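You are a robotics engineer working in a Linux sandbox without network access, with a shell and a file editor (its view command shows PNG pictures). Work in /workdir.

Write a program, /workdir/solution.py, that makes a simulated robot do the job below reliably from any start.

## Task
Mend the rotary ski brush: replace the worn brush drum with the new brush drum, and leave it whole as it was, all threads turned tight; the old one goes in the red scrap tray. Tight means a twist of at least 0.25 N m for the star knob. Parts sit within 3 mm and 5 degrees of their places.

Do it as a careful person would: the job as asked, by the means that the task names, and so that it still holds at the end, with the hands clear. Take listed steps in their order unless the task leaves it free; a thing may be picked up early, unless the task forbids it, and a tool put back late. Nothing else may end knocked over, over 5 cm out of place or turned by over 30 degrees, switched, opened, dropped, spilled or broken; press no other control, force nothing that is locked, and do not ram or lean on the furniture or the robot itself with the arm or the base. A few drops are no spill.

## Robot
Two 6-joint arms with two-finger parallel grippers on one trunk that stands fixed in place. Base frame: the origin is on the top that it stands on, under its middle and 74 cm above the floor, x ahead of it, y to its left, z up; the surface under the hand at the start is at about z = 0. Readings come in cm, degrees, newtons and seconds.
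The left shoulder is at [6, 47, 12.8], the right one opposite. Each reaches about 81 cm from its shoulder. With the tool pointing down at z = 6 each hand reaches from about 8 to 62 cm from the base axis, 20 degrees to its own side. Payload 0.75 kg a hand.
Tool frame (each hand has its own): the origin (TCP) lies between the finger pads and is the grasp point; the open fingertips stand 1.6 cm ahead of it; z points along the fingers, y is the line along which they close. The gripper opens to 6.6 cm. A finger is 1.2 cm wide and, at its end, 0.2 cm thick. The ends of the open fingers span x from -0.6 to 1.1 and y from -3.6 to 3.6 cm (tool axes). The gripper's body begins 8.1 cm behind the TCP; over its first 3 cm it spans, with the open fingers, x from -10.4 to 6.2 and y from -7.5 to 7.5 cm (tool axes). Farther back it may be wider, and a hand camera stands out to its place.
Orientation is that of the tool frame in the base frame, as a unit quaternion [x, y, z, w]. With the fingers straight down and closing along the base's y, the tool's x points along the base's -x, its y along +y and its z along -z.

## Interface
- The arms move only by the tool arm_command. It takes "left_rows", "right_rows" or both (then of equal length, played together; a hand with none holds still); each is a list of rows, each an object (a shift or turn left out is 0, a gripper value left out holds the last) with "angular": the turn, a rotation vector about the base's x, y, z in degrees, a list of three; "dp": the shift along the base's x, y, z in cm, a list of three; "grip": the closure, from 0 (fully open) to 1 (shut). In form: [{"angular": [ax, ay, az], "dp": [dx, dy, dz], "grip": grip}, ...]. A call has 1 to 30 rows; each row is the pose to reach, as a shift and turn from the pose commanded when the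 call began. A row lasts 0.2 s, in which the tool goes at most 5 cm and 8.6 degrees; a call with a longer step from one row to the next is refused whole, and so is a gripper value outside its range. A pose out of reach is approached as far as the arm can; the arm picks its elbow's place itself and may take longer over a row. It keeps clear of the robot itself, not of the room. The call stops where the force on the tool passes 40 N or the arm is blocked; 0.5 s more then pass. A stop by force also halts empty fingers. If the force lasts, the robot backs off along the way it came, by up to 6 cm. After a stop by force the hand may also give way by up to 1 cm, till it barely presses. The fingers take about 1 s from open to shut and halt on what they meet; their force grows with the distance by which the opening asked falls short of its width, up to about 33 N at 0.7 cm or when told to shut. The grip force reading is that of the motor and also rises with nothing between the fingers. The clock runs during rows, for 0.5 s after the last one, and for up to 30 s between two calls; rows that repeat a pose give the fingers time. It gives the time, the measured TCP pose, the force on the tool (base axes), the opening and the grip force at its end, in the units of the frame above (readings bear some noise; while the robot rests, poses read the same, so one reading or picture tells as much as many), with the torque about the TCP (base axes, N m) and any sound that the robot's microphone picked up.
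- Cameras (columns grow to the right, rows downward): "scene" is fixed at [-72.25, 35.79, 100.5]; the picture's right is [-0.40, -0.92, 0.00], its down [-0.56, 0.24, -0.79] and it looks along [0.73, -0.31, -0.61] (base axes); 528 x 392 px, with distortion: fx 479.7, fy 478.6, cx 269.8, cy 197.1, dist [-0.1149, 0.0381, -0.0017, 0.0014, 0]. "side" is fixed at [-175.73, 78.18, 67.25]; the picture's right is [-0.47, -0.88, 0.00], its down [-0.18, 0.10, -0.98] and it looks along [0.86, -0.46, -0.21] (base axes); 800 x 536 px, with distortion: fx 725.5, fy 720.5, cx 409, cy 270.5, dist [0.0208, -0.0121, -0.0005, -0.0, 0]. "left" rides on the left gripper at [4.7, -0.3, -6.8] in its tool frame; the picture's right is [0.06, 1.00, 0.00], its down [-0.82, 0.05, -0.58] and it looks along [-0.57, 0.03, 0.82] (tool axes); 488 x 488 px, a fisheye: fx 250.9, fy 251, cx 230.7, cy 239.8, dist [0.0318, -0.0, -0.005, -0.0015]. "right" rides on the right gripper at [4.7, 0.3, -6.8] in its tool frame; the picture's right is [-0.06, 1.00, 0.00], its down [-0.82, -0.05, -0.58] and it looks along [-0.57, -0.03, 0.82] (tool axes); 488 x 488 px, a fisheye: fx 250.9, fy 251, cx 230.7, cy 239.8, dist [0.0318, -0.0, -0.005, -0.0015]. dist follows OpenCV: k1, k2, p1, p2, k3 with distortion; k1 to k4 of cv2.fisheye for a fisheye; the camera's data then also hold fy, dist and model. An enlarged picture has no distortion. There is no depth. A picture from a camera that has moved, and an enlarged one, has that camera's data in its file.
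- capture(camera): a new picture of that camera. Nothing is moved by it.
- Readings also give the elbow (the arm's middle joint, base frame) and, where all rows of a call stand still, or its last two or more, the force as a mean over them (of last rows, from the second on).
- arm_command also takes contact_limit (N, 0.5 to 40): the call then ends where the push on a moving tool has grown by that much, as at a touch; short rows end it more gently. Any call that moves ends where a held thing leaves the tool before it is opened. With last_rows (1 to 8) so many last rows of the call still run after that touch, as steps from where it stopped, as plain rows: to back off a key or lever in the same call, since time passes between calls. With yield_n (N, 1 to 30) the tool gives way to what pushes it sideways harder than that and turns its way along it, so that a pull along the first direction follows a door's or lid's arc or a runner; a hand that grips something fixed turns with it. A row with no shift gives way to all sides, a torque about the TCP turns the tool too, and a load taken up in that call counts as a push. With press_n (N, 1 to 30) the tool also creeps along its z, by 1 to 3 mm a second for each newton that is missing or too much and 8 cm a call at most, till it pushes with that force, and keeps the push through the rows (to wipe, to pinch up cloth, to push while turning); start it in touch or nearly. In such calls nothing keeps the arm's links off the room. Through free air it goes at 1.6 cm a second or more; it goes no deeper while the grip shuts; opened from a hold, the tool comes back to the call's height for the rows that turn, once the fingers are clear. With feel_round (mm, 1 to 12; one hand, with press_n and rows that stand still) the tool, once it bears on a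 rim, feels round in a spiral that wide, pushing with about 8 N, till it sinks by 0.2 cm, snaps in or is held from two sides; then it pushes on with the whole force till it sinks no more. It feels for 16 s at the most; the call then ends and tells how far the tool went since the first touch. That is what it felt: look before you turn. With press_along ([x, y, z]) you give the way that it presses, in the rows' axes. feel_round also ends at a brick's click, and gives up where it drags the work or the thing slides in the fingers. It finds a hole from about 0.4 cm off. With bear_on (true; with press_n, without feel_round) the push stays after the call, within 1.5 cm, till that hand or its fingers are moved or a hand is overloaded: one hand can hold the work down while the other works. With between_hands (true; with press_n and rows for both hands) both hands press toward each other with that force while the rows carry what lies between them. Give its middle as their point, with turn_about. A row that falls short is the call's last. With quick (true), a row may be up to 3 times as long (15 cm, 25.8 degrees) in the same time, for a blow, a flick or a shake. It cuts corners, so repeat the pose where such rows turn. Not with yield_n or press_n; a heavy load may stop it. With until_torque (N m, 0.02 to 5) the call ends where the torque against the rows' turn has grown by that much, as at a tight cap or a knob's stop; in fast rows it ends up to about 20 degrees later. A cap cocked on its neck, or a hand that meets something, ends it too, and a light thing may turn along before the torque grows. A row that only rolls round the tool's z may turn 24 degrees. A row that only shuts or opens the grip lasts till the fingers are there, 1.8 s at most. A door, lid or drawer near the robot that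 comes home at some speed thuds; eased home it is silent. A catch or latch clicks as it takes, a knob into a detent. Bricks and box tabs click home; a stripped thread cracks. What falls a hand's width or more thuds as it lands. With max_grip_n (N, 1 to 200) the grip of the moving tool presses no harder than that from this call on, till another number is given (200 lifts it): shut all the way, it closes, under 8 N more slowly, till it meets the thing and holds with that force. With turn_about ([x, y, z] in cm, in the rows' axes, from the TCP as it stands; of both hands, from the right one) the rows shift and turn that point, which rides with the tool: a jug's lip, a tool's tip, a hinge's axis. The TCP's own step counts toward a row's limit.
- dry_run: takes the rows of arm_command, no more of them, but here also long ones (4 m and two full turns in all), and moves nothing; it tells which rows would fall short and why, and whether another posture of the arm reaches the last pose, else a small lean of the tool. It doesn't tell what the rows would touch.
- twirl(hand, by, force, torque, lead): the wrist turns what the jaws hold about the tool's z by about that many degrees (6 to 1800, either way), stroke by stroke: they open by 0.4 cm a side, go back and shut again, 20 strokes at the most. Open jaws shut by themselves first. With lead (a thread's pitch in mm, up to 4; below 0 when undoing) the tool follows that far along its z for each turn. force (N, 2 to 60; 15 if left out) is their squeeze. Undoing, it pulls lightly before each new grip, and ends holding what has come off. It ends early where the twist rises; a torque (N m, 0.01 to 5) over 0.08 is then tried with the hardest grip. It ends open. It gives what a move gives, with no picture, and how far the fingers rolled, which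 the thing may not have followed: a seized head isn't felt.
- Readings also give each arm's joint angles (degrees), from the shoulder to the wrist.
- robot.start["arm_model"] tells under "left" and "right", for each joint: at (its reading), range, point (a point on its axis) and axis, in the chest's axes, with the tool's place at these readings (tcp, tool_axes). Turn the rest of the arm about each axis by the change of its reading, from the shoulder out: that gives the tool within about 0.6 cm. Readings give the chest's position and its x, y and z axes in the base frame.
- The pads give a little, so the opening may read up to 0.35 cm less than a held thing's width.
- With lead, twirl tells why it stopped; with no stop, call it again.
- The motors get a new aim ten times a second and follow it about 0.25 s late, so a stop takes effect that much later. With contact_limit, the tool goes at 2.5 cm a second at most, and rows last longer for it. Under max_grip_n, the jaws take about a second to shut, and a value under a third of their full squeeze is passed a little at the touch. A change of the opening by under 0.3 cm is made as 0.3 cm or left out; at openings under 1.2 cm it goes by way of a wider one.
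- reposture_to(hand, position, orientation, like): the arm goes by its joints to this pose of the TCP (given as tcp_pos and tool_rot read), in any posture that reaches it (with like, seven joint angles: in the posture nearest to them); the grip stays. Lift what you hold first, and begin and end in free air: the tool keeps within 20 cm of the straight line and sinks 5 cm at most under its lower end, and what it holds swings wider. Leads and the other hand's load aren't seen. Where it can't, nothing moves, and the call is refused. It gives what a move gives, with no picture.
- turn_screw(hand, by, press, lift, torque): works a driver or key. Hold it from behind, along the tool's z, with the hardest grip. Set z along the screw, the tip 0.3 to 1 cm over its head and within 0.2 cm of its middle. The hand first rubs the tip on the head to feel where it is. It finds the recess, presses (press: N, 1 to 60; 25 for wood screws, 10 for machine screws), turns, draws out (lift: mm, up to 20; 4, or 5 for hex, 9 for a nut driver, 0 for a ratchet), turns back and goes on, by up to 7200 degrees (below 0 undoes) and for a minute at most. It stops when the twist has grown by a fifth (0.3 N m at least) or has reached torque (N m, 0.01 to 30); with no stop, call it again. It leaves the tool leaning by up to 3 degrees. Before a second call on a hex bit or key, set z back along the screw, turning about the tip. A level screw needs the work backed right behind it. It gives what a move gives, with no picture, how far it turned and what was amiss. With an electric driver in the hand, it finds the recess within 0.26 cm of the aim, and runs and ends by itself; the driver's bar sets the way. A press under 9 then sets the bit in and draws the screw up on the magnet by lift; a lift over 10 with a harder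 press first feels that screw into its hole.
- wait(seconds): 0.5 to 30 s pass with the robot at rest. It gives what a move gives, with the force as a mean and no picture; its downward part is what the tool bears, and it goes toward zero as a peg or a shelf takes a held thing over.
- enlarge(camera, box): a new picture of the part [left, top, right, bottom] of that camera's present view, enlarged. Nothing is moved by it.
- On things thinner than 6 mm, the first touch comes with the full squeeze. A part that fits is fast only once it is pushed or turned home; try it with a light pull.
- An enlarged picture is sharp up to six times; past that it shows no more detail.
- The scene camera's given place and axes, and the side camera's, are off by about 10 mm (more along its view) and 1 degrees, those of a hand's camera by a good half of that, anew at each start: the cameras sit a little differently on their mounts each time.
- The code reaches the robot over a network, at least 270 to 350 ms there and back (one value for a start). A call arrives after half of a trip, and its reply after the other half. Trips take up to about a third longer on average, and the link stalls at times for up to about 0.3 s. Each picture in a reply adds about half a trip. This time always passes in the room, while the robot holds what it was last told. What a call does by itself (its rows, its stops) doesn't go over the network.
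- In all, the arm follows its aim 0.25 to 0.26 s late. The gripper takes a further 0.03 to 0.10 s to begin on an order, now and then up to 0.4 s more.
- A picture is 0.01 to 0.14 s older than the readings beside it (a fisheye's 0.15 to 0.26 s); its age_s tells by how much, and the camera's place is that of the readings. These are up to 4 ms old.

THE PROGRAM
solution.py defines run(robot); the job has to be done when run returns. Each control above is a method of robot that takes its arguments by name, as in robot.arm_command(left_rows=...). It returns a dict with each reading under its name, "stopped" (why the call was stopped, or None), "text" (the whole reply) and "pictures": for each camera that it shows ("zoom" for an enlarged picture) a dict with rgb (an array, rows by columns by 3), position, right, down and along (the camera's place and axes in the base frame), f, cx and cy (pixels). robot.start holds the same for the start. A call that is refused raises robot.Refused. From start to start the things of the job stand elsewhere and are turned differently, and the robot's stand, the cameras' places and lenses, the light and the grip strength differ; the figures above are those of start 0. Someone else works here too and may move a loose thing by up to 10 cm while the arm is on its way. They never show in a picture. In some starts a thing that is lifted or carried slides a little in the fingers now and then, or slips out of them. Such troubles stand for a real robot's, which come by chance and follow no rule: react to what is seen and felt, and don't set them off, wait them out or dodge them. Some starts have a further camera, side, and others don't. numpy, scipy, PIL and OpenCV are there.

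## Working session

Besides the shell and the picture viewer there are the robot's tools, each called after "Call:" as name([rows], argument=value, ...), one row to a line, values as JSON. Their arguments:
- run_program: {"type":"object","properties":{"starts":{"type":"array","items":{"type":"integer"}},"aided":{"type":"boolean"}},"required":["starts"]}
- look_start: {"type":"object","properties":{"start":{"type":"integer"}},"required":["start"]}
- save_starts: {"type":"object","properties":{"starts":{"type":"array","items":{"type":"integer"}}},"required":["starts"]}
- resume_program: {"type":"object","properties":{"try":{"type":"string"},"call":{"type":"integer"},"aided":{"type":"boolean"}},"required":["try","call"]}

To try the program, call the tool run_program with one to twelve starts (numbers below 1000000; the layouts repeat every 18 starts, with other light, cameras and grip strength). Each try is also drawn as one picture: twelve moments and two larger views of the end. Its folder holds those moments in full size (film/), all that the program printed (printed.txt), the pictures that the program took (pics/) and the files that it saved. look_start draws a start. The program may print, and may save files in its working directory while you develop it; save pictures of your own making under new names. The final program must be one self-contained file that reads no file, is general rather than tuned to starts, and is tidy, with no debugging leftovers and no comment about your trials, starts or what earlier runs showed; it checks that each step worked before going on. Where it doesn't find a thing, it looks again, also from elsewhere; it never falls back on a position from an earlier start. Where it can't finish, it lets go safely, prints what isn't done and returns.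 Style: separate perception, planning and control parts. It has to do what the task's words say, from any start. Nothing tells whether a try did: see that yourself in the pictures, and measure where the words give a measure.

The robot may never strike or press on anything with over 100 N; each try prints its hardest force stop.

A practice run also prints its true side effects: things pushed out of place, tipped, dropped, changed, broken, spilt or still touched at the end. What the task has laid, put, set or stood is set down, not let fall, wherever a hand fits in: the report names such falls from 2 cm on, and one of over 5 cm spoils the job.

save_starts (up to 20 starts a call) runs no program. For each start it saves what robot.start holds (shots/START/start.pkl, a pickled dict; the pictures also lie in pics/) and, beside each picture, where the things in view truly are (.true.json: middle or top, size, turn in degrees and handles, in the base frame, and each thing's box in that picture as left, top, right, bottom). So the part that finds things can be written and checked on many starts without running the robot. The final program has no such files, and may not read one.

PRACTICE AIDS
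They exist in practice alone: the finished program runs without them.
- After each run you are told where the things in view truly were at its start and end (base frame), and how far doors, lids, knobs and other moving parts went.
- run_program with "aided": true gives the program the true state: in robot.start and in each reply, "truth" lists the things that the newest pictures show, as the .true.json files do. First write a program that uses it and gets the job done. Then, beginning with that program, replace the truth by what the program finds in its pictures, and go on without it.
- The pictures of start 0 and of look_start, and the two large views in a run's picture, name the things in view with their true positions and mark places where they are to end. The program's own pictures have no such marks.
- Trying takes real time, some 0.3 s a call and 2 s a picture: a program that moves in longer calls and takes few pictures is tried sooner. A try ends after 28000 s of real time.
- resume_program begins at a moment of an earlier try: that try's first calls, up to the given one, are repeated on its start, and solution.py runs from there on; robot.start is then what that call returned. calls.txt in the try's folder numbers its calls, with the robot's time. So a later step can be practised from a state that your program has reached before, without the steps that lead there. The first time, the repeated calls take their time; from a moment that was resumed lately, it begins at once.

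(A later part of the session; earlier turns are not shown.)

```bash
cd /workdir && awk '/tighten/{f=1} f' runs/054_start4036/log.txt | grep -E "turn |sight|follow" | cut -c1-260 | head -120
```

```text
    [414 749.0] follow  7  p[  5.43 -16.62  29.97] az-20 err[ 0.28  0.05 -0.03] w6.59 F[-2.8, -4.5, -3.7] Tz-0.09 
   sight#64 stand q0.99 [  5.11 -16.54   0.04] y-45.4 t0.0 d [-0.04  0.13  0.06] | stand [3.5, -16.2, 6.6] y-45.0 t0 f0.0 0.2s 
   sight#65 star knob q0.94 [  5.21 -16.55  13.17] y-40.3 t0.0 d [ 0.09 -0.01  0.41] | star knob [3.5, -16.2, 14.3] y-100.0 t0 f13.1 0.7s 
    [417 752.9] follow    p[  5.22 -16.81  17.95] az-41 err[ 0.01 -0.25  0.13] w6.59 F[1.4, 0.2, 2.1] Tz0.01 
    [418 754.6] follow  5 1  p[  5.22 -16.53  14.77] az-40 err[ 0.01  0.02 -0.05] w5.38 F[0.2, -0.6, 2.8] Tz-0.01 
    [419 756.3] follow  0  p[  5.04 -16.56  14.64] az-45 err[-0.16 -0.   -0.18] w3.55 F[3.3, 8.2, -1.8] Tz0.19 
  [419 756.3] turn -40 -45  p[  5.04 -16.56  14.64] az-45 err[-0.16 -0.   -0.18] w3.55 F[3.3, 8.2, -1.8] Tz0.19 star knob [3.5, -16.3, 14.3] y-105.0 t0 f13.1 stand [3.5, -16.2, 6.6] y-45.0 t0 f0.0
    [420 759.1] follow  5  p[  5.1  -16.34  14.65] az15 err[-0.11  0.21 -0.17] w5.46 F[-2.1, -5.9, -0.6] Tz-0.11 
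   sight#66 star knob q0.90 [  5.26 -16.66  12.91] y-45.4 t0.0 d [ 0.05 -0.11 -0.21] | star knob [3.5, -16.2, 14.3] y-105.0 t0 f13.1 0.3s 
    [422 761.0] follow   1  p[  5.14 -16.76  14.64] az15 err[-0.12 -0.1  -0.18] w5.46 F[2.9, 5.7, 0.3] Tz0.07 
    [423 764.1] follow  0  p[  5.11 -16.65  14.63] az-45 err[-0.15  0.01 -0.19] w3.55 F[3.9, 11.5, -0.5] Tz0.14 
  [423 764.1] turn 15 -45  p[  5.11 -16.65  14.63] az-45 err[-0.15  0.01 -0.19] w3.55 F[3.9, 11.5, -0.5] Tz0.14 star knob [3.5, -16.3, 14.2] y-165.0 t0 f13.1 stand [3.5, -16.3, 6.6] y-45.0 t0 f0.0
    [424 767.2] follow  5  p[  5.23 -16.56  14.86] az15 err[-0.02  0.09  0.05] w5.46 F[-2.1, -5.5, -0.3] Tz-0.16 
    [425 770.5] follow  0  p[  5.21 -16.73  14.8 ] az-45 err[-0.05 -0.07 -0.01] w3.55 F[4.0, 5.0, 1.0] Tz0.13 
  [425 770.5] turn 15 -45  p[  5.21 -16.73  14.8 ] az-45 err[-0.05 -0.07 -0.01] w3.55 F[4.0, 5.0, 1.0] Tz0.13 star knob [3.5, -16.3, 14.2] y135.0 t0 f13.1 stand [3.5, -16.3, 6.6] y-45.0 t0 f0.0
    [426 773.4] follow  5  p[  5.31 -16.59  14.59] az15 err[ 0.05  0.07 -0.2 ] w5.42 F[-1.5, -5.0, 0.0] Tz-0.14 
    [427 776.7] follow  0  p[  5.25 -16.81  14.59] az-44 err[-0.01 -0.15 -0.2 ] w3.55 F[3.4, 7.5, 0.7] Tz0.23 
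  [427 776.7] turn 15 -45  p[  5.25 -16.81  14.59] az-44 err[-0.01 -0.15 -0.2 ] w3.55 F[3.4, 7.5, 0.7] Tz0.23 star knob [3.5, -16.3, 14.2] y75.0 t0 f13.0 stand [3.5, -16.3, 6.6] y-45.0 t0 f0.0
    [428 779.7] follow  5  p[  5.28 -16.73  14.82] az15 err[ 0.02 -0.07  0.05] w5.46 F[-2.1, -5.2, 0.0] Tz-0.12 
    [429 783.0] follow  0  p[  5.17 -16.71  14.79] az-45 err[-0.09 -0.05  0.02] w3.55 F[3.4, 5.3, -0.1] Tz0.15 
  [429 783.0] turn 15 -45  p[  5.17 -16.71  14.79] az-45 err[-0.09 -0.05  0.02] w3.55 F[3.4, 5.3, -0.1] Tz0.15 star knob [3.5, -16.3, 14.2] y15.0 t0 f13.0 stand [3.5, -16.3, 6.6] y-45.0 t0 f0.0
    [430 786.1] follow  5  p[  5.2  -16.56  14.8 ] az15 err[-0.06  0.09  0.05] w5.46 F[-1.1, -5.5, -1.2] Tz-0.07 
    [431 789.1] follow  0  p[  5.16 -16.71  14.75] az-44 err[-0.1  -0.05  0.  ] w3.55 F[3.2, 6.5, 0.1] Tz0.23 
  [431 789.1] turn 15 -45  p[  5.16 -16.71  14.75] az-44 err[-0.1  -0.05  0.  ] w3.55 F[3.2, 6.5, 0.1] Tz0.23 star knob [3.5, -16.3, 14.2] y-45.0 t0 f13.0 stand [3.5, -16.3, 6.6] y-45.0 t0 f0.0
    [432 792.0] follow  5  p[  5.38 -16.66  14.75] az15 err[0.12 0.   0.02] w5.42 F[-2.4, -5.2, -0.3] Tz-0.14 
    [433 795.3] follow  0  p[  5.31 -16.82  14.72] az-45 err[ 0.05 -0.17 -0.  ] w3.55 F[4.8, 4.2, -0.7] Tz0.21 
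  [433 795.3] turn 15 -45  p[  5.31 -16.82  14.72] az-45 err[ 0.05 -0.17 -0.  ] w3.55 F[4.8, 4.2, -0.7] Tz0.21 star knob [3.5, -16.3, 14.1] y-105.0 t0 f13.0 stand [3.5, -16.3, 6.6] y-45.0 t0 f0.0
    [434 798.1] follow  5  p[  5.16 -16.6   14.64] az15 err[-0.1   0.05 -0.07] w5.46 F[-1.6, -4.7, -0.6] Tz-0.08 
    [435 801.4] follow  0  p[  5.14 -16.69  14.61] az-45 err[-0.12 -0.03 -0.1 ] w3.55 F[2.8, 9.4, -0.3] Tz0.2 
  [435 801.4] turn 15 -45  p[  5.14 -16.69  14.61] az-45 err[-0.12 -0.03 -0.1 ] w3.55 F[2.8, 9.4, -0.3] Tz0.2 star knob [3.5, -16.3, 14.1] y-165.0 t0 f13.0 stand [3.5, -16.3, 6.6] y-45.0 t0 f0.0
    [436 804.3] follow  5  p[  5.18 -16.76  14.78] az15 err[-0.08 -0.11  0.1 ] w5.46 F[-1.8, -4.8, -1.3] Tz-0.11 
    [437 807.6] follow  0  p[  5.16 -16.68  14.73] az-44 err[-0.1  -0.03  0.04] w3.55 F[2.4, 6.5, 0.8] Tz0.16 
  [437 807.6] turn 15 -45  p[  5.16 -16.68  14.73] az-44 err[-0.1  -0.03  0.04] w3.55 F[2.4, 6.5, 0.8] Tz0.16 star knob [3.5, -16.3, 14.1] y136.0 t0 f12.9 stand [3.5, -16.3, 6.6] y-45.0 t0 f0.0
    [438 810.6] follow  5  p[  5.39 -16.77  14.63] az15 err[ 0.13 -0.11 -0.04] w5.42 F[-0.6, -5.0, -1.4] Tz-0.15 
   sight#67 star knob q0.92 [  5.26 -16.7   12.73] y-44.2 t0.0 d [ 0.   -0.04 -0.23] | star knob [3.5, -16.3, 14.1] y136.0 t0 f12.9 0.4s 
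    [440 812.6] follow   1  p[  5.27 -16.64  14.65] az16 err[ 0.01  0.06 -0.01] w5.42 F[-2.8, -5.2, 0.0] Tz-0.14 
    [441 815.8] follow  0  p[  5.18 -16.72  14.58] az-45 err[-0.08 -0.02 -0.08] w3.55 F[4.2, 8.3, 0.2] Tz0.18 
  [441 815.8] turn 16 -45  p[  5.18 -16.72  14.58] az-45 err[-0.08 -0.02 -0.08] w3.55 F[4.2, 8.3, 0.2] Tz0.18 star knob [3.5, -16.3, 14.1] y75.0 t0 f12.9 stand [3.5, -16.3, 6.6] y-45.0 t0 f0.0
    [442 818.7] follow  5  p[  5.15 -16.71  14.68] az15 err[-0.11 -0.02  0.04] w5.46 F[-1.2, -5.2, -1.2] Tz-0.12 
    [443 822.0] follow  0  p[  5.24 -16.63  14.63] az-45 err[-0.03  0.07 -0.01] w3.55 F[0.9, 12.6, 0.3] Tz0.19 
  [443 822.0] turn 15 -45  p[  5.24 -16.63  14.63] az-45 err[-0.03  0.07 -0.01] w3.55 F[0.9, 12.6, 0.3] Tz0.19 star knob [3.7, -16.3, 14.1] y15.0 t0 f12.9 stand [3.7, -16.2, 6.6] y-46.0 t0 f0.0
    [444 824.9] follow  5  p[  5.45 -16.67  14.65] az15 err[0.19 0.03 0.03] w5.46 F[-2.1, -4.6, -0.3] Tz-0.16 
    [445 828.1] follow  0  p[  5.33 -16.78  14.6 ] az-45 err[ 0.07 -0.08 -0.03] w3.55 F[5.5, 7.8, 0.3] Tz0.2 
  [445 828.1] turn 15 -45  p[  5.33 -16.78  14.6 ] az-45 err[ 0.07 -0.08 -0.03] w3.55 F[5.5, 7.8, 0.3] Tz0.2 star knob [3.7, -16.3, 14.0] y-46.0 t0 f12.9 stand [3.7, -16.3, 6.6] y-46.0 t0 f0.0
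    [446 831.0] follow  5  p[  5.21 -16.66  14.62] az15 err[-0.05  0.04  0.01] w5.42 F[-2.1, -5.5, -1.0] Tz-0.15 
    [447 834.3] follow  0  p[  5.19 -16.66  14.65] az-45 err[-0.07  0.04  0.05] w3.55 F[3.0, 12.7, -0.1] Tz0.21 
  [447 834.3] turn 15 -45  p[  5.19 -16.66  14.65] az-45 err[-0.07  0.04  0.05] w3.55 F[3.0, 12.7, -0.1] Tz0.21 star knob [3.6, -16.3, 14.0] y-106.0 t0 f12.9 stand [3.7, -16.3, 6.6] y-46.0 t0 f0.0
    [448 837.1] follow  5  p[  5.26 -16.69  14.5 ] az15 err[-0.01  0.   -0.08] w5.46 F[-1.0, -5.6, -0.4] Tz-0.14 
    [449 840.4] follow  0  p[  5.34 -16.64  14.48] az-45 err[ 0.08  0.06 -0.1 ] w3.55 F[3.3, 13.4, 0.3] Tz0.21 
  [449 840.4] turn 15 -45  p[  5.34 -16.64  14.48] az-45 err[ 0.08  0.06 -0.1 ] w3.55 F[3.3, 13.4, 0.3] Tz0.21 star knob [3.8, -16.3, 14.0] y-166.0 t0 f12.8 stand [3.9, -16.3, 6.6] y-48.0 t0 f0.0
    [450 843.3] follow  5  p[  5.18 -16.69  14.51] az15 err[-0.08  0.01 -0.05] w5.46 F[-1.6, -5.1, -1.0] Tz-0.13 
    [451 846.5] follow  0  p[  5.36 -16.58  14.56] az-45 err[ 0.1   0.11 -0.  ] w3.55 F[4.0, 13.6, 0.3] Tz0.26 
  [451 846.5] turn 15 -45  p[  5.36 -16.58  14.56] az-45 err[ 0.1   0.11 -0.  ] w3.55 F[4.0, 13.6, 0.3] Tz0.26 star knob [3.9, -16.4, 14.0] y134.0 t1 f12.9 stand [4.0, -16.3, 6.7] y-49.0 t1 f0.0
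    [452 849.5] follow  5  p[  5.29 -16.79  14.56] az15 err[ 0.03 -0.09  0.02] w5.42 F[-2.0, -5.7, -1.3] Tz-0.11 
    [453 853.2] follow  0  p[  5.41 -16.5   14.59] az-45 err[0.15 0.2  0.05] w3.55 F[4.0, 13.6, -0.4] Tz0.27 
  [453 853.2] turn 15 -45  p[  5.41 -16.5   14.59] az-45 err[0.15 0.2  0.05] w3.55 F[4.0, 13.6, -0.4] Tz0.27 star knob [4.1, -16.4, 14.0] y74.0 t1 f12.8 stand [4.1, -16.3, 6.7] y-50.0 t1 f0.0
    [454 856.1] follow  5  p[  5.23 -16.64  14.55] az15 err[-0.03  0.06  0.03] w5.46 F[-1.3, -5.2, 0.2] Tz-0.11 
    [455 859.3] follow  0  p[  5.38 -16.52  14.56] az-45 err[0.11 0.18 0.04] w3.55 F[2.8, 13.5, 0.5] Tz0.23 
  [455 859.3] turn 15 -45  p[  5.38 -16.52  14.56] az-45 err[0.11 0.18 0.04] w3.55 F[2.8, 13.5, 0.5] Tz0.23 star knob [4.1, -16.5, 14.0] y13.0 t1 f12.8 stand [4.2, -16.4, 6.7] y-51.0 t1 f0.0
    [456 862.2] follow  5  p[  5.24 -16.7   14.46] az15 err[-0.02 -0.   -0.03] w5.46 F[-2.0, -5.3, -1.4] Tz-0.13 
   sight#68 star knob q0.86 [  6.03 -16.73  12.53] y-47.4 t0.0 d [ 0.77 -0.03 -0.27] | star knob [4.3, -16.3, 13.9] y13.0 t0 f12.8 0.4s 
    [458 864.1] follow   1  p[  6.05 -16.91  14.42] az13 err[ 0.01 -0.18 -0.08] w5.46 F[2.3, 5.7, -0.5] Tz0.08 
    [459 867.2] follow  0  p[  5.88 -16.71  14.47] az-44 err[-0.15  0.01 -0.03] w3.55 F[3.1, 12.4, -0.6] Tz0.21 
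  [459 867.2] turn 13 -45  p[  5.88 -16.71  14.47] az-44 err[-0.15  0.01 -0.03] w3.55 F[3.1, 12.4, -0.6] Tz0.21 star knob [4.3, -16.3, 13.9] y-43.0 t0 f12.8 stand [4.3, -16.3, 6.6] y-51.0 t0 f0.0
    [460 870.2] follow  5  p[  6.03 -16.71  14.56] az15 err[0.   0.01 0.08] w5.42 F[-2.0, -5.6, -0.3] Tz-0.1 
    [461 873.5] follow  0  p[  5.94 -16.72  14.53] az-45 err[-0.09  0.01  0.05] w3.55 F[1.8, 11.1, -0.2] Tz0.17 
  [461 873.5] turn 15 -45  p[  5.94 -16.72  14.53] az-45 err[-0.09  0.01  0.05] w3.55 F[1.8, 11.1, -0.2] Tz0.17 star knob [4.4, -16.3, 13.9] y-104.0 t0 f12.7 stand [4.4, -16.3, 6.6] y-51.0 t0 f0.0
    [462 876.7] follow  5  p[  6.12 -16.73  14.4 ] az15 err[ 0.09 -0.   -0.06] w5.46 F[-1.8, -4.9, -1.1] Tz-0.14 
    [463 879.8] follow  0  p[  5.98 -16.8   14.45] az-45 err[-0.05 -0.07 -0.01] w3.55 F[3.7, 5.9, 0.0] Tz0.15 
  [463 879.8] turn 15 -45  p[  5.98 -16.8   14.45] az-45 err[-0.05 -0.07 -0.01] w3.55 F[3.7, 5.9, 0.0] Tz0.15 star knob [4.4, -16.3, 13.9] y-164.0 t0 f12.7 stand [4.4, -16.3, 6.6] y-51.0 t0 f0.0
    [464 882.6] follow  5  p[  6.07 -16.77  14.4 ] az15 err[ 0.04 -0.04 -0.03] w5.46 F[-2.3, -5.7, -0.8] Tz-0.11 
    [465 885.9] follow  0  p[  5.99 -16.84  14.36] az-45 err[-0.05 -0.11 -0.08] w3.55 F[4.3, 3.8, 0.9] Tz0.18 
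  [465 885.9] turn 15 -45  p[  5.99 -16.84  14.36] az-45 err[-0.05 -0.11 -0.08] w3.55 F[4.3, 3.8, 0.9] Tz0.18 star knob [4.4, -16.3, 13.8] y136.0 t0 f12.7 stand [4.4, -16.3, 6.6] y-51.0 t0 f0.0
    [466 888.8] follow  5  p[  5.91 -16.75  14.41] az15 err[-0.12 -0.02 -0.01] w5.42 F[-1.6, -5.0, -1.6] Tz-0.16 
    [467 891.8] follow  0  p[  5.89 -16.66  14.41] az-44 err[-0.14  0.07 -0.  ] w3.55 F[2.1, 10.8, 0.5] Tz0.19 
  [467 891.8] turn 15 -45  p[  5.89 -16.66  14.41] az-44 err[-0.14  0.07 -0.  ] w3.55 F[2.1, 10.8, 0.5] Tz0.19 star knob [4.4, -16.3, 13.8] y76.0 t0 f12.7 stand [4.4, -16.3, 6.6] y-51.0 t0 f0.0
    [468 894.7] follow  5  p[  6.14 -16.66  14.39] az15 err[ 0.11  0.07 -0.  ] w5.46 F[-1.5, -5.8, -0.9] Tz-0.12 
    [469 898.0] follow  0  p[  6.02 -16.84  14.38] az-45 err[-0.02 -0.11 -0.01] w3.55 F[4.1, 9.1, 0.5] Tz0.17 
  [469 898.0] turn 15 -45  p[  6.02 -16.84  14.38] az-45 err[-0.02 -0.11 -0.01] w3.55 F[4.1, 9.1, 0.5] Tz0.17 star knob [4.4, -16.3, 13.8] y16.0 t0 f12.6 stand [4.4, -16.3, 6.6] y-51.0 t0 f0.0
    [470 901.0] follow  5  p[  6.11 -16.72  14.43] az15 err[0.08 0.   0.05] w5.46 F[-3.2, -5.1, -0.4] Tz-0.11 
    [471 904.3] follow  0  p[  6.04 -16.83  14.38] az-45 err[ 0.01 -0.11  0.01] w3.55 F[4.0, 8.3, -0.7] Tz0.16 
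  [471 904.3] turn 15 -45  p[  6.04 -16.83  14.38] az-45 err[ 0.01 -0.11  0.01] w3.55 F[4.0, 8.3, -0.7] Tz0.16 star knob [4.4, -16.3, 13.8] y-45.0 t0 f12.6 stand [4.4, -16.3, 6.6] y-51.0 t0 f0.0
    [472 907.2] follow  5  p[  5.96 -16.73  14.36] az15 err[-0.07  0.    0.  ] w5.42 F[-2.1, -5.1, -0.6] Tz-0.13 
    [473 910.5] follow  0  p[  5.93 -16.71  14.32] az-45 err[-0.1   0.02 -0.04] w3.55 F[2.5, 9.1, 0.3] Tz0.15 
  [473 910.5] turn 15 -45  p[  5.93 -16.71  14.32] az-45 err[-0.1   0.02 -0.04] w3.55 F[2.5, 9.1, 0.3] Tz0.15 star knob [4.4, -16.3, 13.8] y-105.0 t0 f12.6 stand [4.4, -16.3, 6.6] y-51.0 t0 f0.0
    [474 913.5] follow  5  p[  5.93 -16.78  14.36] az15 err[-0.1  -0.05  0.02] w5.46 F[-1.8, -4.8, -0.4] Tz-0.15 
   sight#69 star knob q0.90 [  6.08 -16.71  12.39] y-45.1 t0.0 d [ 0.05  0.02 -0.24] | star knob [4.4, -16.3, 13.8] y-105.0 t0 f12.6 0.4s 
    [476 915.5] follow   1  p[  6.03 -16.71  14.26] az15 err[-0.04  0.   -0.07] w5.46 F[-2.8, -5.0, -1.4] Tz-0.12 
    [477 918.6] follow  0  p[  5.99 -16.76  14.27] az-44 err[-0.08 -0.05 -0.06] w3.55 F[4.1, 6.9, 0.2] Tz0.15 
  [477 918.6] turn 15 -45  p[  5.99 -16.76  14.27] az-44 err[-0.08 -0.05 -0.06] w3.55 F[4.1, 6.9, 0.2] Tz0.15 star knob [4.4, -16.3, 13.7] y-165.0 t0 f12.6 stand [4.4, -16.3, 6.6] y-51.0 t0 f0.0
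    [478 921.4] follow  5  p[  6.25 -16.69  14.36] az15 err[0.18 0.02 0.04] w5.46 F[-1.7, -5.8, -1.0] Tz-0.13 
    [479 924.5] follow  0  p[  6.11 -16.9   14.36] az-45 err[ 0.03 -0.19  0.05] w3.55 F[5.7, 3.7, 1.3] Tz0.14 
  [479 924.5] turn 15 -45  p[  6.11 -16.9   14.36] az-45 err[ 0.03 -0.19  0.05] w3.55 F[5.7, 3.7, 1.3] Tz0.14 star knob [4.4, -16.3, 13.7] y134.0 t0 f12.6 stand [4.4, -16.3, 6.6] y-51.0 t0 f0.0
    [480 927.4] follow  5  p[  6.03 -16.73  14.25] az15 err[-0.05 -0.02 -0.04] w5.42 F[-2.5, -5.4, -0.7] Tz-0.09 
    [481 930.6] follow  0  p[  5.96 -16.74  14.24] az-45 err[-0.12 -0.04 -0.05] w3.55 F[3.1, 11.9, 0.3] Tz0.2 
  [481 930.6] turn 15 -45  p[  5.96 -16.74  14.24] az-45 err[-0.12 -0.04 -0.05] w3.55 F[3.1, 11.9, 0.3] Tz0.2 star knob [4.3, -16.3, 13.7] y74.0 t0 f12.5 stand [4.4, -16.3, 6.6] y-51.0 t0 f0.0
    [482 933.5] follow  5  p[  6.04 -16.64  14.27] az15 err[-0.03  0.07 -0.  ] w5.46 F[-1.8, -4.7, -0.3] Tz-0.11 
    [483 936.8] follow  0  p[  5.98 -16.79  14.26] az-45 err[-0.09 -0.08 -0.01] w3.55 F[2.9, 9.0, -0.3] Tz0.2 
  [483 936.8] turn 15 -45  p[  5.98 -16.79  14.26] az-45 err[-0.09 -0.08 -0.01] w3.55 F[2.9, 9.0, -0.3] Tz0.2 star knob [4.4, -16.3, 13.7] y14.0 t0 f12.5 stand [4.4, -16.3, 6.6] y-51.0 t0 f0.0
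    [484 939.6] follow  5  p[  6.11 -16.75  14.22] az15 err[ 0.03 -0.04 -0.03] w5.34 F[-1.7, -5.9, -0.1] Tz-0.13 
    [485 942.9] follow  0  p[  5.98 -16.75  14.23] az-44 err[-0.09 -0.05 -0.02] w3.55 F[1.8, 8.5, -0.7] Tz0.23 
  [485 942.9] turn 15 -45  p[  5.98 -16.75  14.23] az-44 err[-0.09 -0.05 -0.02] w3.55 F[1.8, 8.5, -0.7] Tz0.23 star knob [4.4, -16.3, 13.7] y-46.0 t0 f12.5 stand [4.4, -16.3, 6.6] y-51.0 t0 f0.0
    [486 945.9] follow  5  p[  6.06 -16.63  14.24] az15 err[-0.01  0.08  0.01] w5.46 F[-2.5, -5.3, -0.2] Tz-0.1 
    [487 949.1] follow  0  p[  5.99 -16.76  14.24] az-45 err[-0.08 -0.05  0.01] w3.55 F[3.7, 5.9, 1.0] Tz0.16 
  [487 949.1] turn 15 -45  p[  5.99 -16.76  14.24] az-45 err[-0.08 -0.05  0.01] w3.55 F[3.7, 5.9, 1.0] Tz0.16 star knob [4.4, -16.3, 13.6] y-106.0 t0 f12.5 stand [4.4, -16.3, 6.6] y-51.0 t0 f0.0
    [488 952.0] follow  5  p[  6.   -16.73  14.15] az15 err[-0.08 -0.02 -0.05] w5.34 F[-2.0, -5.4, -0.5] Tz-0.15 
    [489 955.1] follow  0  p[  5.96 -16.74  14.16] az-44 err[-0.11 -0.03 -0.05] w3.55 F[2.1, 8.8, -0.4] Tz0.18 
  [489 955.1] turn 15 -45  p[  5.96 -16.74  14.16] az-44 err[-0.11 -0.03 -0.05] w3.55 F[2.1, 8.8, -0.4] Tz0.18 star knob [4.4, -16.3, 13.6] y-166.0 t0 f12.5 stand [4.4, -16.3, 6.6] y-51.0 t0 f0.0
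    [490 957.9] follow  5  p[  6.07 -16.84  14.22] az15 err[-0.   -0.14  0.03] w5.46 F[-1.4, -5.5, -0.9] Tz-0.1 
    [491 961.4] follow  0  p[  5.97 -16.77  14.24] az-45 err[-0.1  -0.06  0.05] w3.55 F[4.3, 3.4, 2.6] Tz0.12 
  [491 961.4] turn 15 -45  p[  5.97 -16.77  14.24] az-45 err[-0.1  -0.06  0.05] w3.55 F[4.3, 3.4, 2.6] Tz0.12 star knob [4.4, -16.3, 13.6] y134.0 t0 f12.4 stand [4.4, -16.3, 6.6] y-51.0 t0 f0.0
    [492 964.2] follow  5  p[  6.12 -16.67  14.23] az15 err[0.04 0.03 0.07] w5.42 F[-1.9, -5.6, -0.7] Tz-0.1 
   sight#70 star knob q0.86 [  6.08 -16.73  12.24] y-45.9 t0.0 d [ 0.   -0.02 -0.23] | star knob [4.4, -16.3, 13.6] y134.0 t0 f12.4 0.4s 
    [494 966.2] follow   1  p[  6.06 -16.7   13.96] az14 err[-0.02  0.02 -0.2 ] w5.42 F[2.7, 6.2, -1.5] Tz0.15 
    [496 968.9] follow    p[  6.01 -16.77  13.99] az2 err[-0.07 -0.04 -0.17] w3.55 F[2.4, 8.1, 0.4] Tz0.18 
  [496 968.9] turn 14 2  p[  6.01 -16.77  13.99] az2 err[-0.07 -0.04 -0.17] w3.55 F[2.4, 8.1, 0.4] Tz0.18 star knob [4.4, -16.3, 13.6] y123.0 t0 f12.4 stand [4.4, -16.3, 6.6] y-51.0 t0 f0.0
    [497 970.2] follow    p[  5.99 -16.77  13.98] az-9 err[-0.09 -0.04 -0.18] w3.55 F[2.3, 8.8, -0.3] Tz0.19 
  [497 970.2] turn 2 -10  p[  5.99 -16.77  13.98] az-9 err[-0.09 -0.04 -0.18] w3.55 F[2.3, 8.8, -0.3] Tz0.19 star knob [4.4, -16.3, 13.6] y111.0 t0 f12.4 stand [4.4, -16.3, 6.6] y-51.0 t0 f0.0
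    [498 971.5] follow    p[  5.98 -16.75  13.99] az-22 err[-0.1  -0.02 -0.16] w3.55 F[2.3, 8.6, -0.3] Tz0.18 
  [498 971.5] turn -10 -22  p[  5.98 -16.75  13.99] az-22 err[-0.1  -0.02 -0.16] w3.55 F[2.3, 8.6, -0.3] Tz0.18 star knob [4.4, -16.3, 13.6] y98.0 t0 f12.4 stand [4.4, -16.3, 6.6] y-51.0 t0 f0.0
```

View /workdir/runs/055_start20206/film.png

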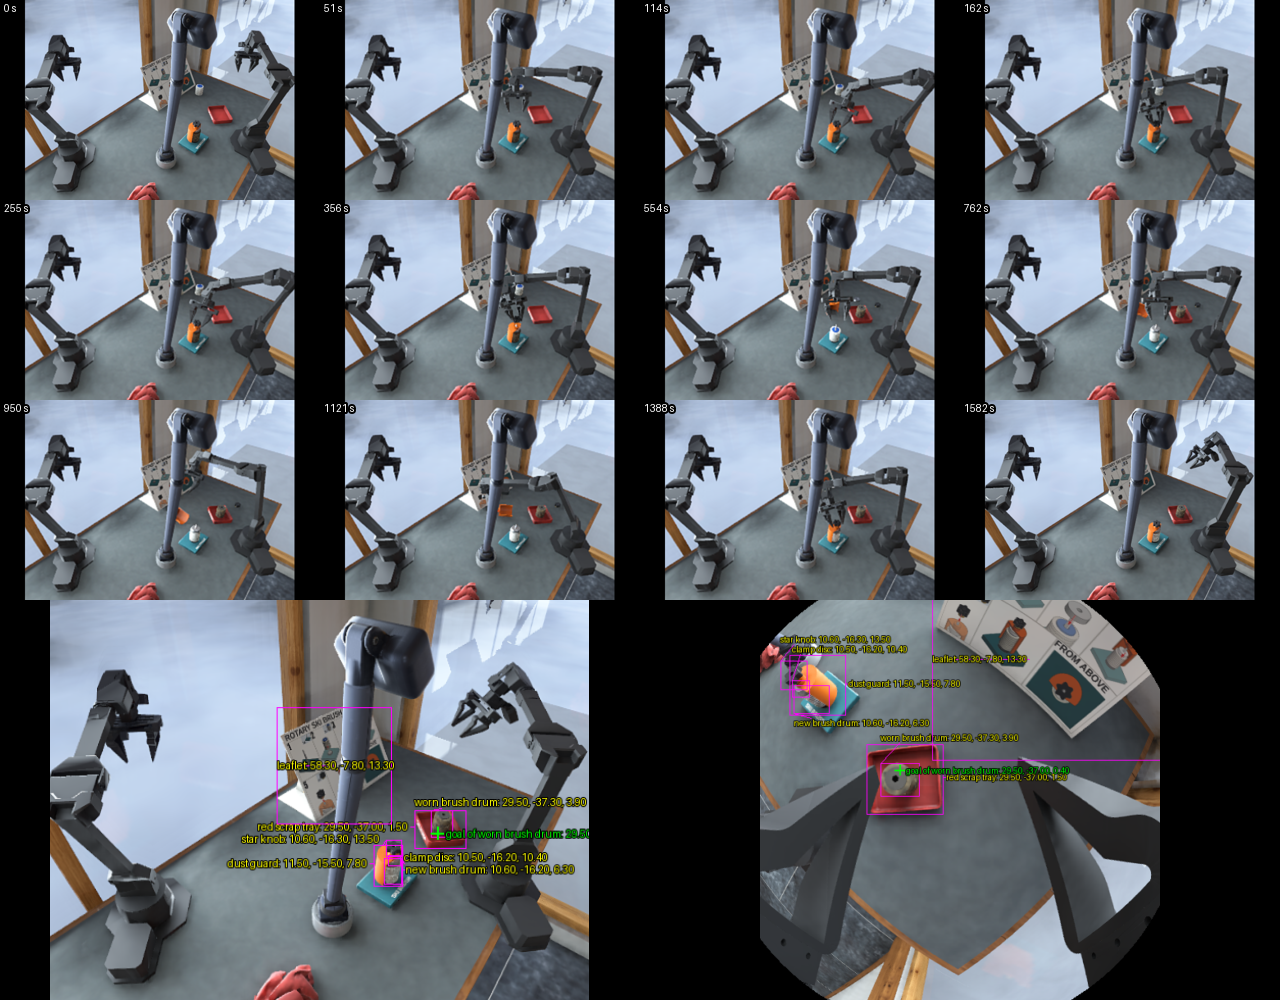

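```bash
cd /workdir && cat src/45_planning.py
```

```text
# =============================================================================
# Planning: where the hand has room
# =============================================================================

LEAN = 42                       # puts the camera over the part and keeps the shoulder off the trunk
USUAL_SIDE = -86                # where the wrist best lies, counted from the direction away from the shoulder
USUAL_REACH, LEAST_REACH = 32.0, 24.0
FINGERTIP_SETBACK = 1.6         # standing back this far, the hand holds a part with its very tips
RUN_UP = 4.0                    # to pinch a part, the hand goes this far along its fingers
FINGERTIP = np.array([0.24, 0, 1.6])
FINGER_BALLS = np.array([       # x, y from the pad and z in tool axes, and radius
    (0.2, 0.1, 0.9, 0.7), (0.0, 0.6, -1.5, 1.4), (0.0, 0.9, -4.7, 2.2),
])
PALM_BALLS = np.array([
    (0.0, 5.0, -9.8, 2.8), (0.0, -5.0, -9.8, 2.8), (-9.3, 1.0, -10.6, 1.5), (-9.3, -1.0, -10.6, 1.5),
    (-7.5, 0.0, -13.0, 3.2), (-5.0, 0.0, -10.5, 2.4), (5.0, 0.0, -9.0, 3.2),
    (0.0, 0.0, -11.0, 3.5), (0.0, 0.0, -16.0, 4.5), (0.0, 0.0, -21.0, 5.5),
])


def hand_balls(tool, opening=FULL_OPENING):
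    """The middles and radii of balls that fill out the hand. The first two are its fingertips."""
    fingers = [(ball + (0, opening / 2, 0, 0)) * (1, side, 1, 1) for ball in FINGER_BALLS for side in (1, -1)]
    balls = np.r_[fingers, PALM_BALLS]
    return apply(tool, balls[:, :3]), balls[:, 3]


def hand_pose(position, azimuth, lean=LEAN):
    return pose(position, leaning(azimuth, lean))


def azimuth_of(tool):
    """The direction in which the wrist lies, seen from the TCP."""
    return np.degrees(np.arctan2(-tool[0, 1], tool[1, 1]))


def over_top(tool):
    """How far the hand stays over the top, apart from its fingertips; 0 if they don't."""
    middles, radii = hand_balls(tool)
    heights = middles[:, 2] - radii
    return heights[2:].min() * (heights[:2].min() > 0)


@dataclass
class Pinch:
    """A way to hold a part by the fingertips, so that a turn of the wrist brings it into another form."""
    tool: np.ndarray        # the hand's pose, in the axes of the part's place
    form: Part
    hold: np.ndarray        # the pose of that form in the tool's axes
    merit: float


@functools.lru_cache(maxsize=None)
def pinches(part):
    """The pinches that stand a part up, or else lay it on its side or just move it, from the best down."""
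    height, depth, least, most = part.pinch
    options = []
    for azimuth, lean in itertools.product(range(0, 360, 30), range(least, most + 1, 10)):
        hand = hand_pose(height * UP, azimuth, lean) @ pose(depth * UP - FINGERTIP)
        form = next((form for form in forms_of(part)[:2] if over_top(form.lie @ hand) > 0.5), part)
        for turn in range(0, 360, part.period if part.fallen else 360):
            tool = upright((0, 0, 0), turn) @ part.lie @ hand
            if over_top(tool) > 0.5 and abs(tool[2, 1]) < 0.9:
                last = form.lie @ hand
                merit = (min(over_top(tool), 2) + min(over_top(last), 2) - 4 * abs(tool[2, 1]) - 8 * abs(last[2, 1])
                         - 6 * last[2, 2] - 15 * form.fallen - 15 * (form is part) - 4 * (turn == part.period == 180))
                options.append(Pinch(tool, form, inverse(last), merit))
    return sorted(options, key=lambda pinch: -pinch.merit)


def grasp_pose(part, place, azimuth, setback=None):
    setback = part.setback if setback is None else setback
    return hand_pose(place[:3, 3] + part.grasp * UP + setback * heading(azimuth), azimuth)


def putting(hold, position, azimuth):
    """The hand's pose that stands a held part upright at position, with the wrist toward azimuth."""
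    tool = pose(position) @ inverse(hold)
    return swung(tool, position, azimuth - azimuth_of(tool))


class Planner:
    """Chooses poses and ways for the hand among the things on the table."""

    def __init__(self, arm, table):
        self.arm = arm
        self.table = table
        self.latest = np.eye(4)         # the last pose chosen
        self.unlucky = []               # chosen poses on which a mishap followed

    def clearance(self, tool, ignore=(), opening=FULL_OPENING):
        """The least gap between the hand and anything else."""
        middles, radii = hand_balls(tool, opening)
        return float((self.table.distance(middles, ignore) - radii).min())

    def room(self, tool):
        """The same for the hand with what it carries."""
        room = self.clearance(tool)
        if self.arm.load:
            hull = apply(tool @ self.arm.hold, self.arm.load.hull)
            room = min(room, self.table.distance(hull).min(), hull[:, 2].min())
        return room

    def freedom(self, tool):
        """How many degrees the joints stay from their limits in this pose."""
        joints = self.arm.posture(tool)
        return -np.inf if joints is None else min(*(joints - self.arm.lowest), *(self.arm.highest - joints))

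    def outward(self, place):
        return yaw_toward(place[:3, 3] - self.arm.shoulder)

    def comfort(self, tool, ignore=(), opening=FULL_OPENING):
        """How well the hand can work in this pose and come down to it; minus infinity if not at all."""
        clearance = self.clearance(tool, ignore, opening)
        between_tips = FINGERTIP + np.outer(np.linspace(-0.5, 0.5, 17), (0, opening, 0))
        if clearance < -1 or self.table.distance(apply(tool, between_tips), ignore).min() < 0.1:
            return -np.inf
        freedom = min(self.freedom(tool), self.freedom(at_height(tool, 24)))
        if freedom < 1:
            return -np.inf
        unusual = abs(wrap(azimuth_of(tool) - self.outward(tool) - USUAL_SIDE))
        return min(clearance, 4) - 3 * max(0, 1.5 - clearance) + 0.2 * min(freedom, 10) - 0.012 * unusual

    def handiness(self, spots):
        """The merit of points on the top by how far the arm has to reach for them."""
        return -0.15 * np.abs(np.linalg.norm(spots[:, :2] - self.arm.shoulder[:2], axis=1) - USUAL_REACH)

    def azimuths(self, place, yaw=0.0, step=0):
        """The directions to consider for the wrist at a place, at whole steps from yaw."""
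        outward = self.outward(place)
        return [outward + side for side in wrap(np.arange(0, 360, step or 10) + yaw - outward) if side < 35]

    def choose(self, tools, merits, purpose, run_up=0.0, results=None):
        """The best of some poses among those that the arm can take, or the result that goes with it."""
        merits = [merit - 1.5 * sum(alike(tool, old) for old in self.unlucky) for tool, merit in zip(tools, merits)]
        for k in np.argsort(merits)[::-1]:
            if np.isfinite(merits[k]) and self.arm.can_take(tools[k], run_up):
                self.latest = tools[k]
                return (results or tools)[k]
        raise NoRoom(f"the hand has no room to {purpose}")

    def seatings(self, part, hold):
        """The hand's poses in which a part, held like this, sits on the shaft."""
        seat = self.table.seat(part)
        azimuths = self.azimuths(seat, azimuth_of(seat @ inverse(hold)), part.key)
        return [putting(hold, seat[:3, 3], azimuth) for azimuth in azimuths]

    def seating(self, part, hold):
        tools = self.seatings(part, hold)
        return self.choose(tools, [self.comfort(tool, [STAND]) for tool in tools], f"fit the {part.name}")

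    def taking_off(self, part):
        tools = [grasp_pose(part, self.table.seat(part), azimuth) for azimuth in self.azimuths(self.table.seat(part))]
        return self.choose(tools, [self.comfort(tool, [STAND]) for tool in tools], f"take off the {part.name}")

    def grasps(self, part, place):
        """The ways to pick a part up, and their merits. They allow for how it will have to sit on the shaft."""
        tools, merits = [], []
        for azimuth in self.azimuths(place, yaw_of(place), part.flats):
            for share in (0, 0.5, 1):
                tool = grasp_pose(part, place, azimuth, part.setback + share * (FINGERTIP_SETBACK - part.setback))
                merit = self.comfort(tool, [part]) - 3 * share
                if part.key and np.isfinite(merit):
                    ends = self.seatings(part, inverse(tool) @ place)
                    merit += max([-10] + [self.comfort(end, [STAND]) for end in ends])
                tools.append(tool)
                merits.append(merit)
        return tools, merits

    def picking_up(self, part):
        return self.choose(*self.grasps(part, self.table.places[part]), f"pick up the {part.name}")

    def pinch_merits(self, part, place):
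        for pinch in pinches(part):
            yield pinch.merit + min(self.comfort(place @ pinch.tool @ pose(-back * UP), [part]) for back in (0, RUN_UP))

    def pinching(self, part):
        """The best pinch for a part where it now is."""
        place = self.table.places[part]
        tools = [place @ pinch.tool for pinch in pinches(part)]
        return self.choose(tools, self.pinch_merits(part, place), f"pinch the {part.name}", RUN_UP, pinches(part))

    def slides(self, part):
        """The shifts by which a part can slide along the top without meeting anything, and the merit of each."""
        place = self.table.places[part]
        hull = apply(place, part.hull)
        deepest = min(self.table.distance(hull, [part]).min(), 0) - 0.3
        for direction in range(0, 360, 20):
            shifts = np.outer(np.arange(0.5, 9, 0.5), heading(direction))
            clear = np.minimum.accumulate(self.table.distance(hull + shifts[:, None], [part]).min(1)) > deepest
            shifts = shifts[clear][5:]
            if len(shifts):
                ends = place[:3, 3] + shifts
                merits = np.minimum(self.table.distance(ends, [part]), 11) + 2 * self.handiness(ends)
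                shift = shifts[merits.argmax()]
                yield shift, merits.max() + 5 * any(map(np.isfinite, self.pinch_merits(part, moved(place, shift))))

    def shoving(self, part, aside):
        """The poses between which the shut fingers push a part into the open, and the shift that this gives it.
        A push aside of its middle (by this share of its half width) turns it as well."""
        place = self.table.places[part]
        middle = place[:3, 3] + min(0.45 * part.size[3], 2.4) * UP
        options, merits = [], []
        for shift, merit in self.slides(part):
            way = shift / np.linalg.norm(shift)
            touch = middle - way * ((middle - apply(place, part.hull)) @ way).max()
            touch += aside * part.size[1] * np.cross(UP, way)
            for azimuth, lean in itertools.product(self.azimuths(place, step=30), (-30, 0, 20, LEAN)):
                first = hand_pose(touch - 1.2 * way, azimuth, lean) @ pose(-FINGERTIP)
                last = moved(first, 1.2 * way + shift)
                options.append((first, last, shift))
                merits.append(merit + min(self.comfort(first, opening=0), self.comfort(last, [part], opening=0)))
        return self.choose([first for first, _, _ in options], merits, f"push the {part.name}", results=options)

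    def strokes(self, middle_of_knob):
        """The middle azimuth and the lean with which the hand best swings through a sixth of a turn."""
        for lean in (LEAN, LEAN + 4, LEAN + 8):
            middles = self.azimuths(pose(middle_of_knob), step=5)
            comforts = [self.comfort(hand_pose(middle_of_knob, azimuth, lean), [STAND]) for azimuth in sorted(middles)]
            merits = np.lib.stride_tricks.sliding_window_view(comforts, 13).min(1)
            if np.isfinite(merits.max()):
                return sorted(middles)[6 + merits.argmax()], lean
        raise Mishap("the hand has no room to turn the knob")

    def tray_poses(self, hold):
        floor = at_height(self.table.places[TRAY], TRAY_FLOOR)
        tools = [putting(hold, floor[:3, 3], azimuth) for azimuth in self.azimuths(floor)]
        return tools, [self.comfort(tool, forms_of(WORN_DRUM)) for tool in tools]

    def reserved(self):
        """Hand poses that are still to come, so that nothing gets put in their way."""
        table = self.table
        tools = [self.best(*self.tray_poses(inverse(grasp_pose(WORN_DRUM, np.eye(4), 0))))]
        tools += [self.best(*self.grasps(NEW_DRUM, table.places[NEW_DRUM]))] if NEW_DRUM in table.places else []
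        stand = table.seat(NEW_DRUM)
        return tools + [grasp_pose(NEW_DRUM, stand, self.outward(stand) + USUAL_SIDE + turn) for turn in (-30, 0, 30)]

    @staticmethod
    def best(tools, merits):
        return tools[int(np.argmax(merits))]

    def free_spots(self, part):
        """Points on the bare top where a part is in nobody's way, and the merit of each."""
        table = self.table
        spots = table.cells[::2, ::2].reshape(-1, 3)
        spots = spots[look_up(signed_distance(table.free), spots) < -part.radius - 2]
        spots = spots[table.grounded(spots)[:, 2] == 0]
        hands = np.concatenate([np.column_stack(hand_balls(tool)) for tool in self.reserved()])
        aside = np.linalg.norm(spots[:, None, :2] - hands[:, :2], axis=2) - part.radius
        spare = (column_distance(aside, hands[:, 2] - part.size[3]) - hands[:, 3]).min(1)
        spare = np.minimum(spare, table.distance(spots) - part.radius - 1)
        way = np.linalg.norm(spots - table.places[STAND][:3, 3], axis=1)
        merits = np.minimum(spare, 4) + self.handiness(spots) - 0.02 * way
        return spots[spare > 1], merits[spare > 1]

    def ease_of_grasp(self, part, place):
        """How much harder than usual it would be to take a part up again from a place."""
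        if part.fallen:
            tools = [place @ pinch.tool for pinch in pinches(part)[:4] if pinch.merit > pinches(part)[0].merit - 5]
        else:
            tools = [grasp_pose(part, place, self.outward(place) + USUAL_SIDE)]
        return min(0, max(map(self.comfort, tools)) - 3)

    def parking(self, part, hold):
        """The hand's pose that sets a held part down out of the way, turned so that it is easy to fit again."""
        stand = self.table.places[STAND]
        natural = azimuth_of(stand @ inverse(hold)) - self.outward(stand) if part.key == 360 else USUAL_SIDE
        options = []
        for spot, merit in zip(*self.free_spots(part)):
            for side in USUAL_SIDE + np.arange(-80, 81, 20):
                tool = putting(hold, spot, self.outward(pose(spot)) + side)
                options.append((tool, merit - (0.05 if part.key == 360 else 0.01) * abs(wrap(side - natural))))
        options.sort(key=lambda option: -option[1] - min(self.clearance(option[0]), 4))
        rated = ((tool, merit + self.comfort(tool) + self.ease_of_grasp(part, tool @ hold)) for tool, merit in options)
        options = list(itertools.islice((option for option in rated if np.isfinite(option[1])), 60))
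        return self.choose([tool for tool, _ in options], [merit for _, merit in options], f"set the {part.name} down")

    def viewpoint(self, target, back, height):
        """A pose at least this high over the top, and so far back from target, from which the camera sees it."""
        tools, merits = [], []
        for level, far in itertools.product({height, max(height, OVER_ALL)}, (back, back + 6)):
            for azimuth in self.azimuths(target, step=20):
                tool = hand_pose(np.r_[target[:2, 3], level] + far * heading(azimuth), azimuth)
                tools.append(tool)
                merits.append(self.comfort(tool) + min(self.room(tool), 2) - 0.1 * level - far)
        return self.choose(tools, merits, "look")

    def crossing(self, first, last, inward):
        """The arm's sweep from one pose to another, bent this far toward the shoulder if the arm can do that."""
        across = self.arm.sweep(first, last)
        middle = across[(len(across) - 1) // 2]
        bend = moved(middle, -inward * heading(self.outward(middle)))
        if inward and apart(bend, pose(self.arm.shoulder)) > LEAST_REACH and self.freedom(bend) > 1:
            return self.arm.sweep(first, bend) + self.arm.sweep(bend, last)
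        return across

    def route(self, target):
        """The lowest clear way to target: up, across and down. It takes a detour only if it must."""
        start = self.arm.pose
        if apart(start, target) < 0.5 and abs(wrap(azimuth_of(start) - azimuth_of(target))) < 5:
            return line(start, target)
        enough = min(2.5, *(self.room(at_height(end, 42)) - 0.5 for end in (start, target)))
        best, best_room = None, -1.0
        for inward in (0, 6, 12):
            for height in np.arange(min(start[2, 3], target[2, 3]), 42, 2.0):
                ends = [at_height(end, max(height, end[2, 3])) for end in (start, target)]
                if min(map(self.freedom, ends)) > (-1 if best else -20):
                    across = self.crossing(*ends, inward)
                    room = min(map(self.room, across))
                    if room > best_room + 0.3 or room >= enough:
                        best, best_room = line(start, ends[0]) + across + line(ends[1], target), room
                    if room >= enough:
                        return best
            if best_room > 0.5:
                break
        if best is None:
            raise Mishap("there is no clear way for the hand")
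        return best
```

```bash
cd /workdir && cat src/*.py > solution.py && cmp solution.py old/solution_2335.py
```

```text
(no output)
```

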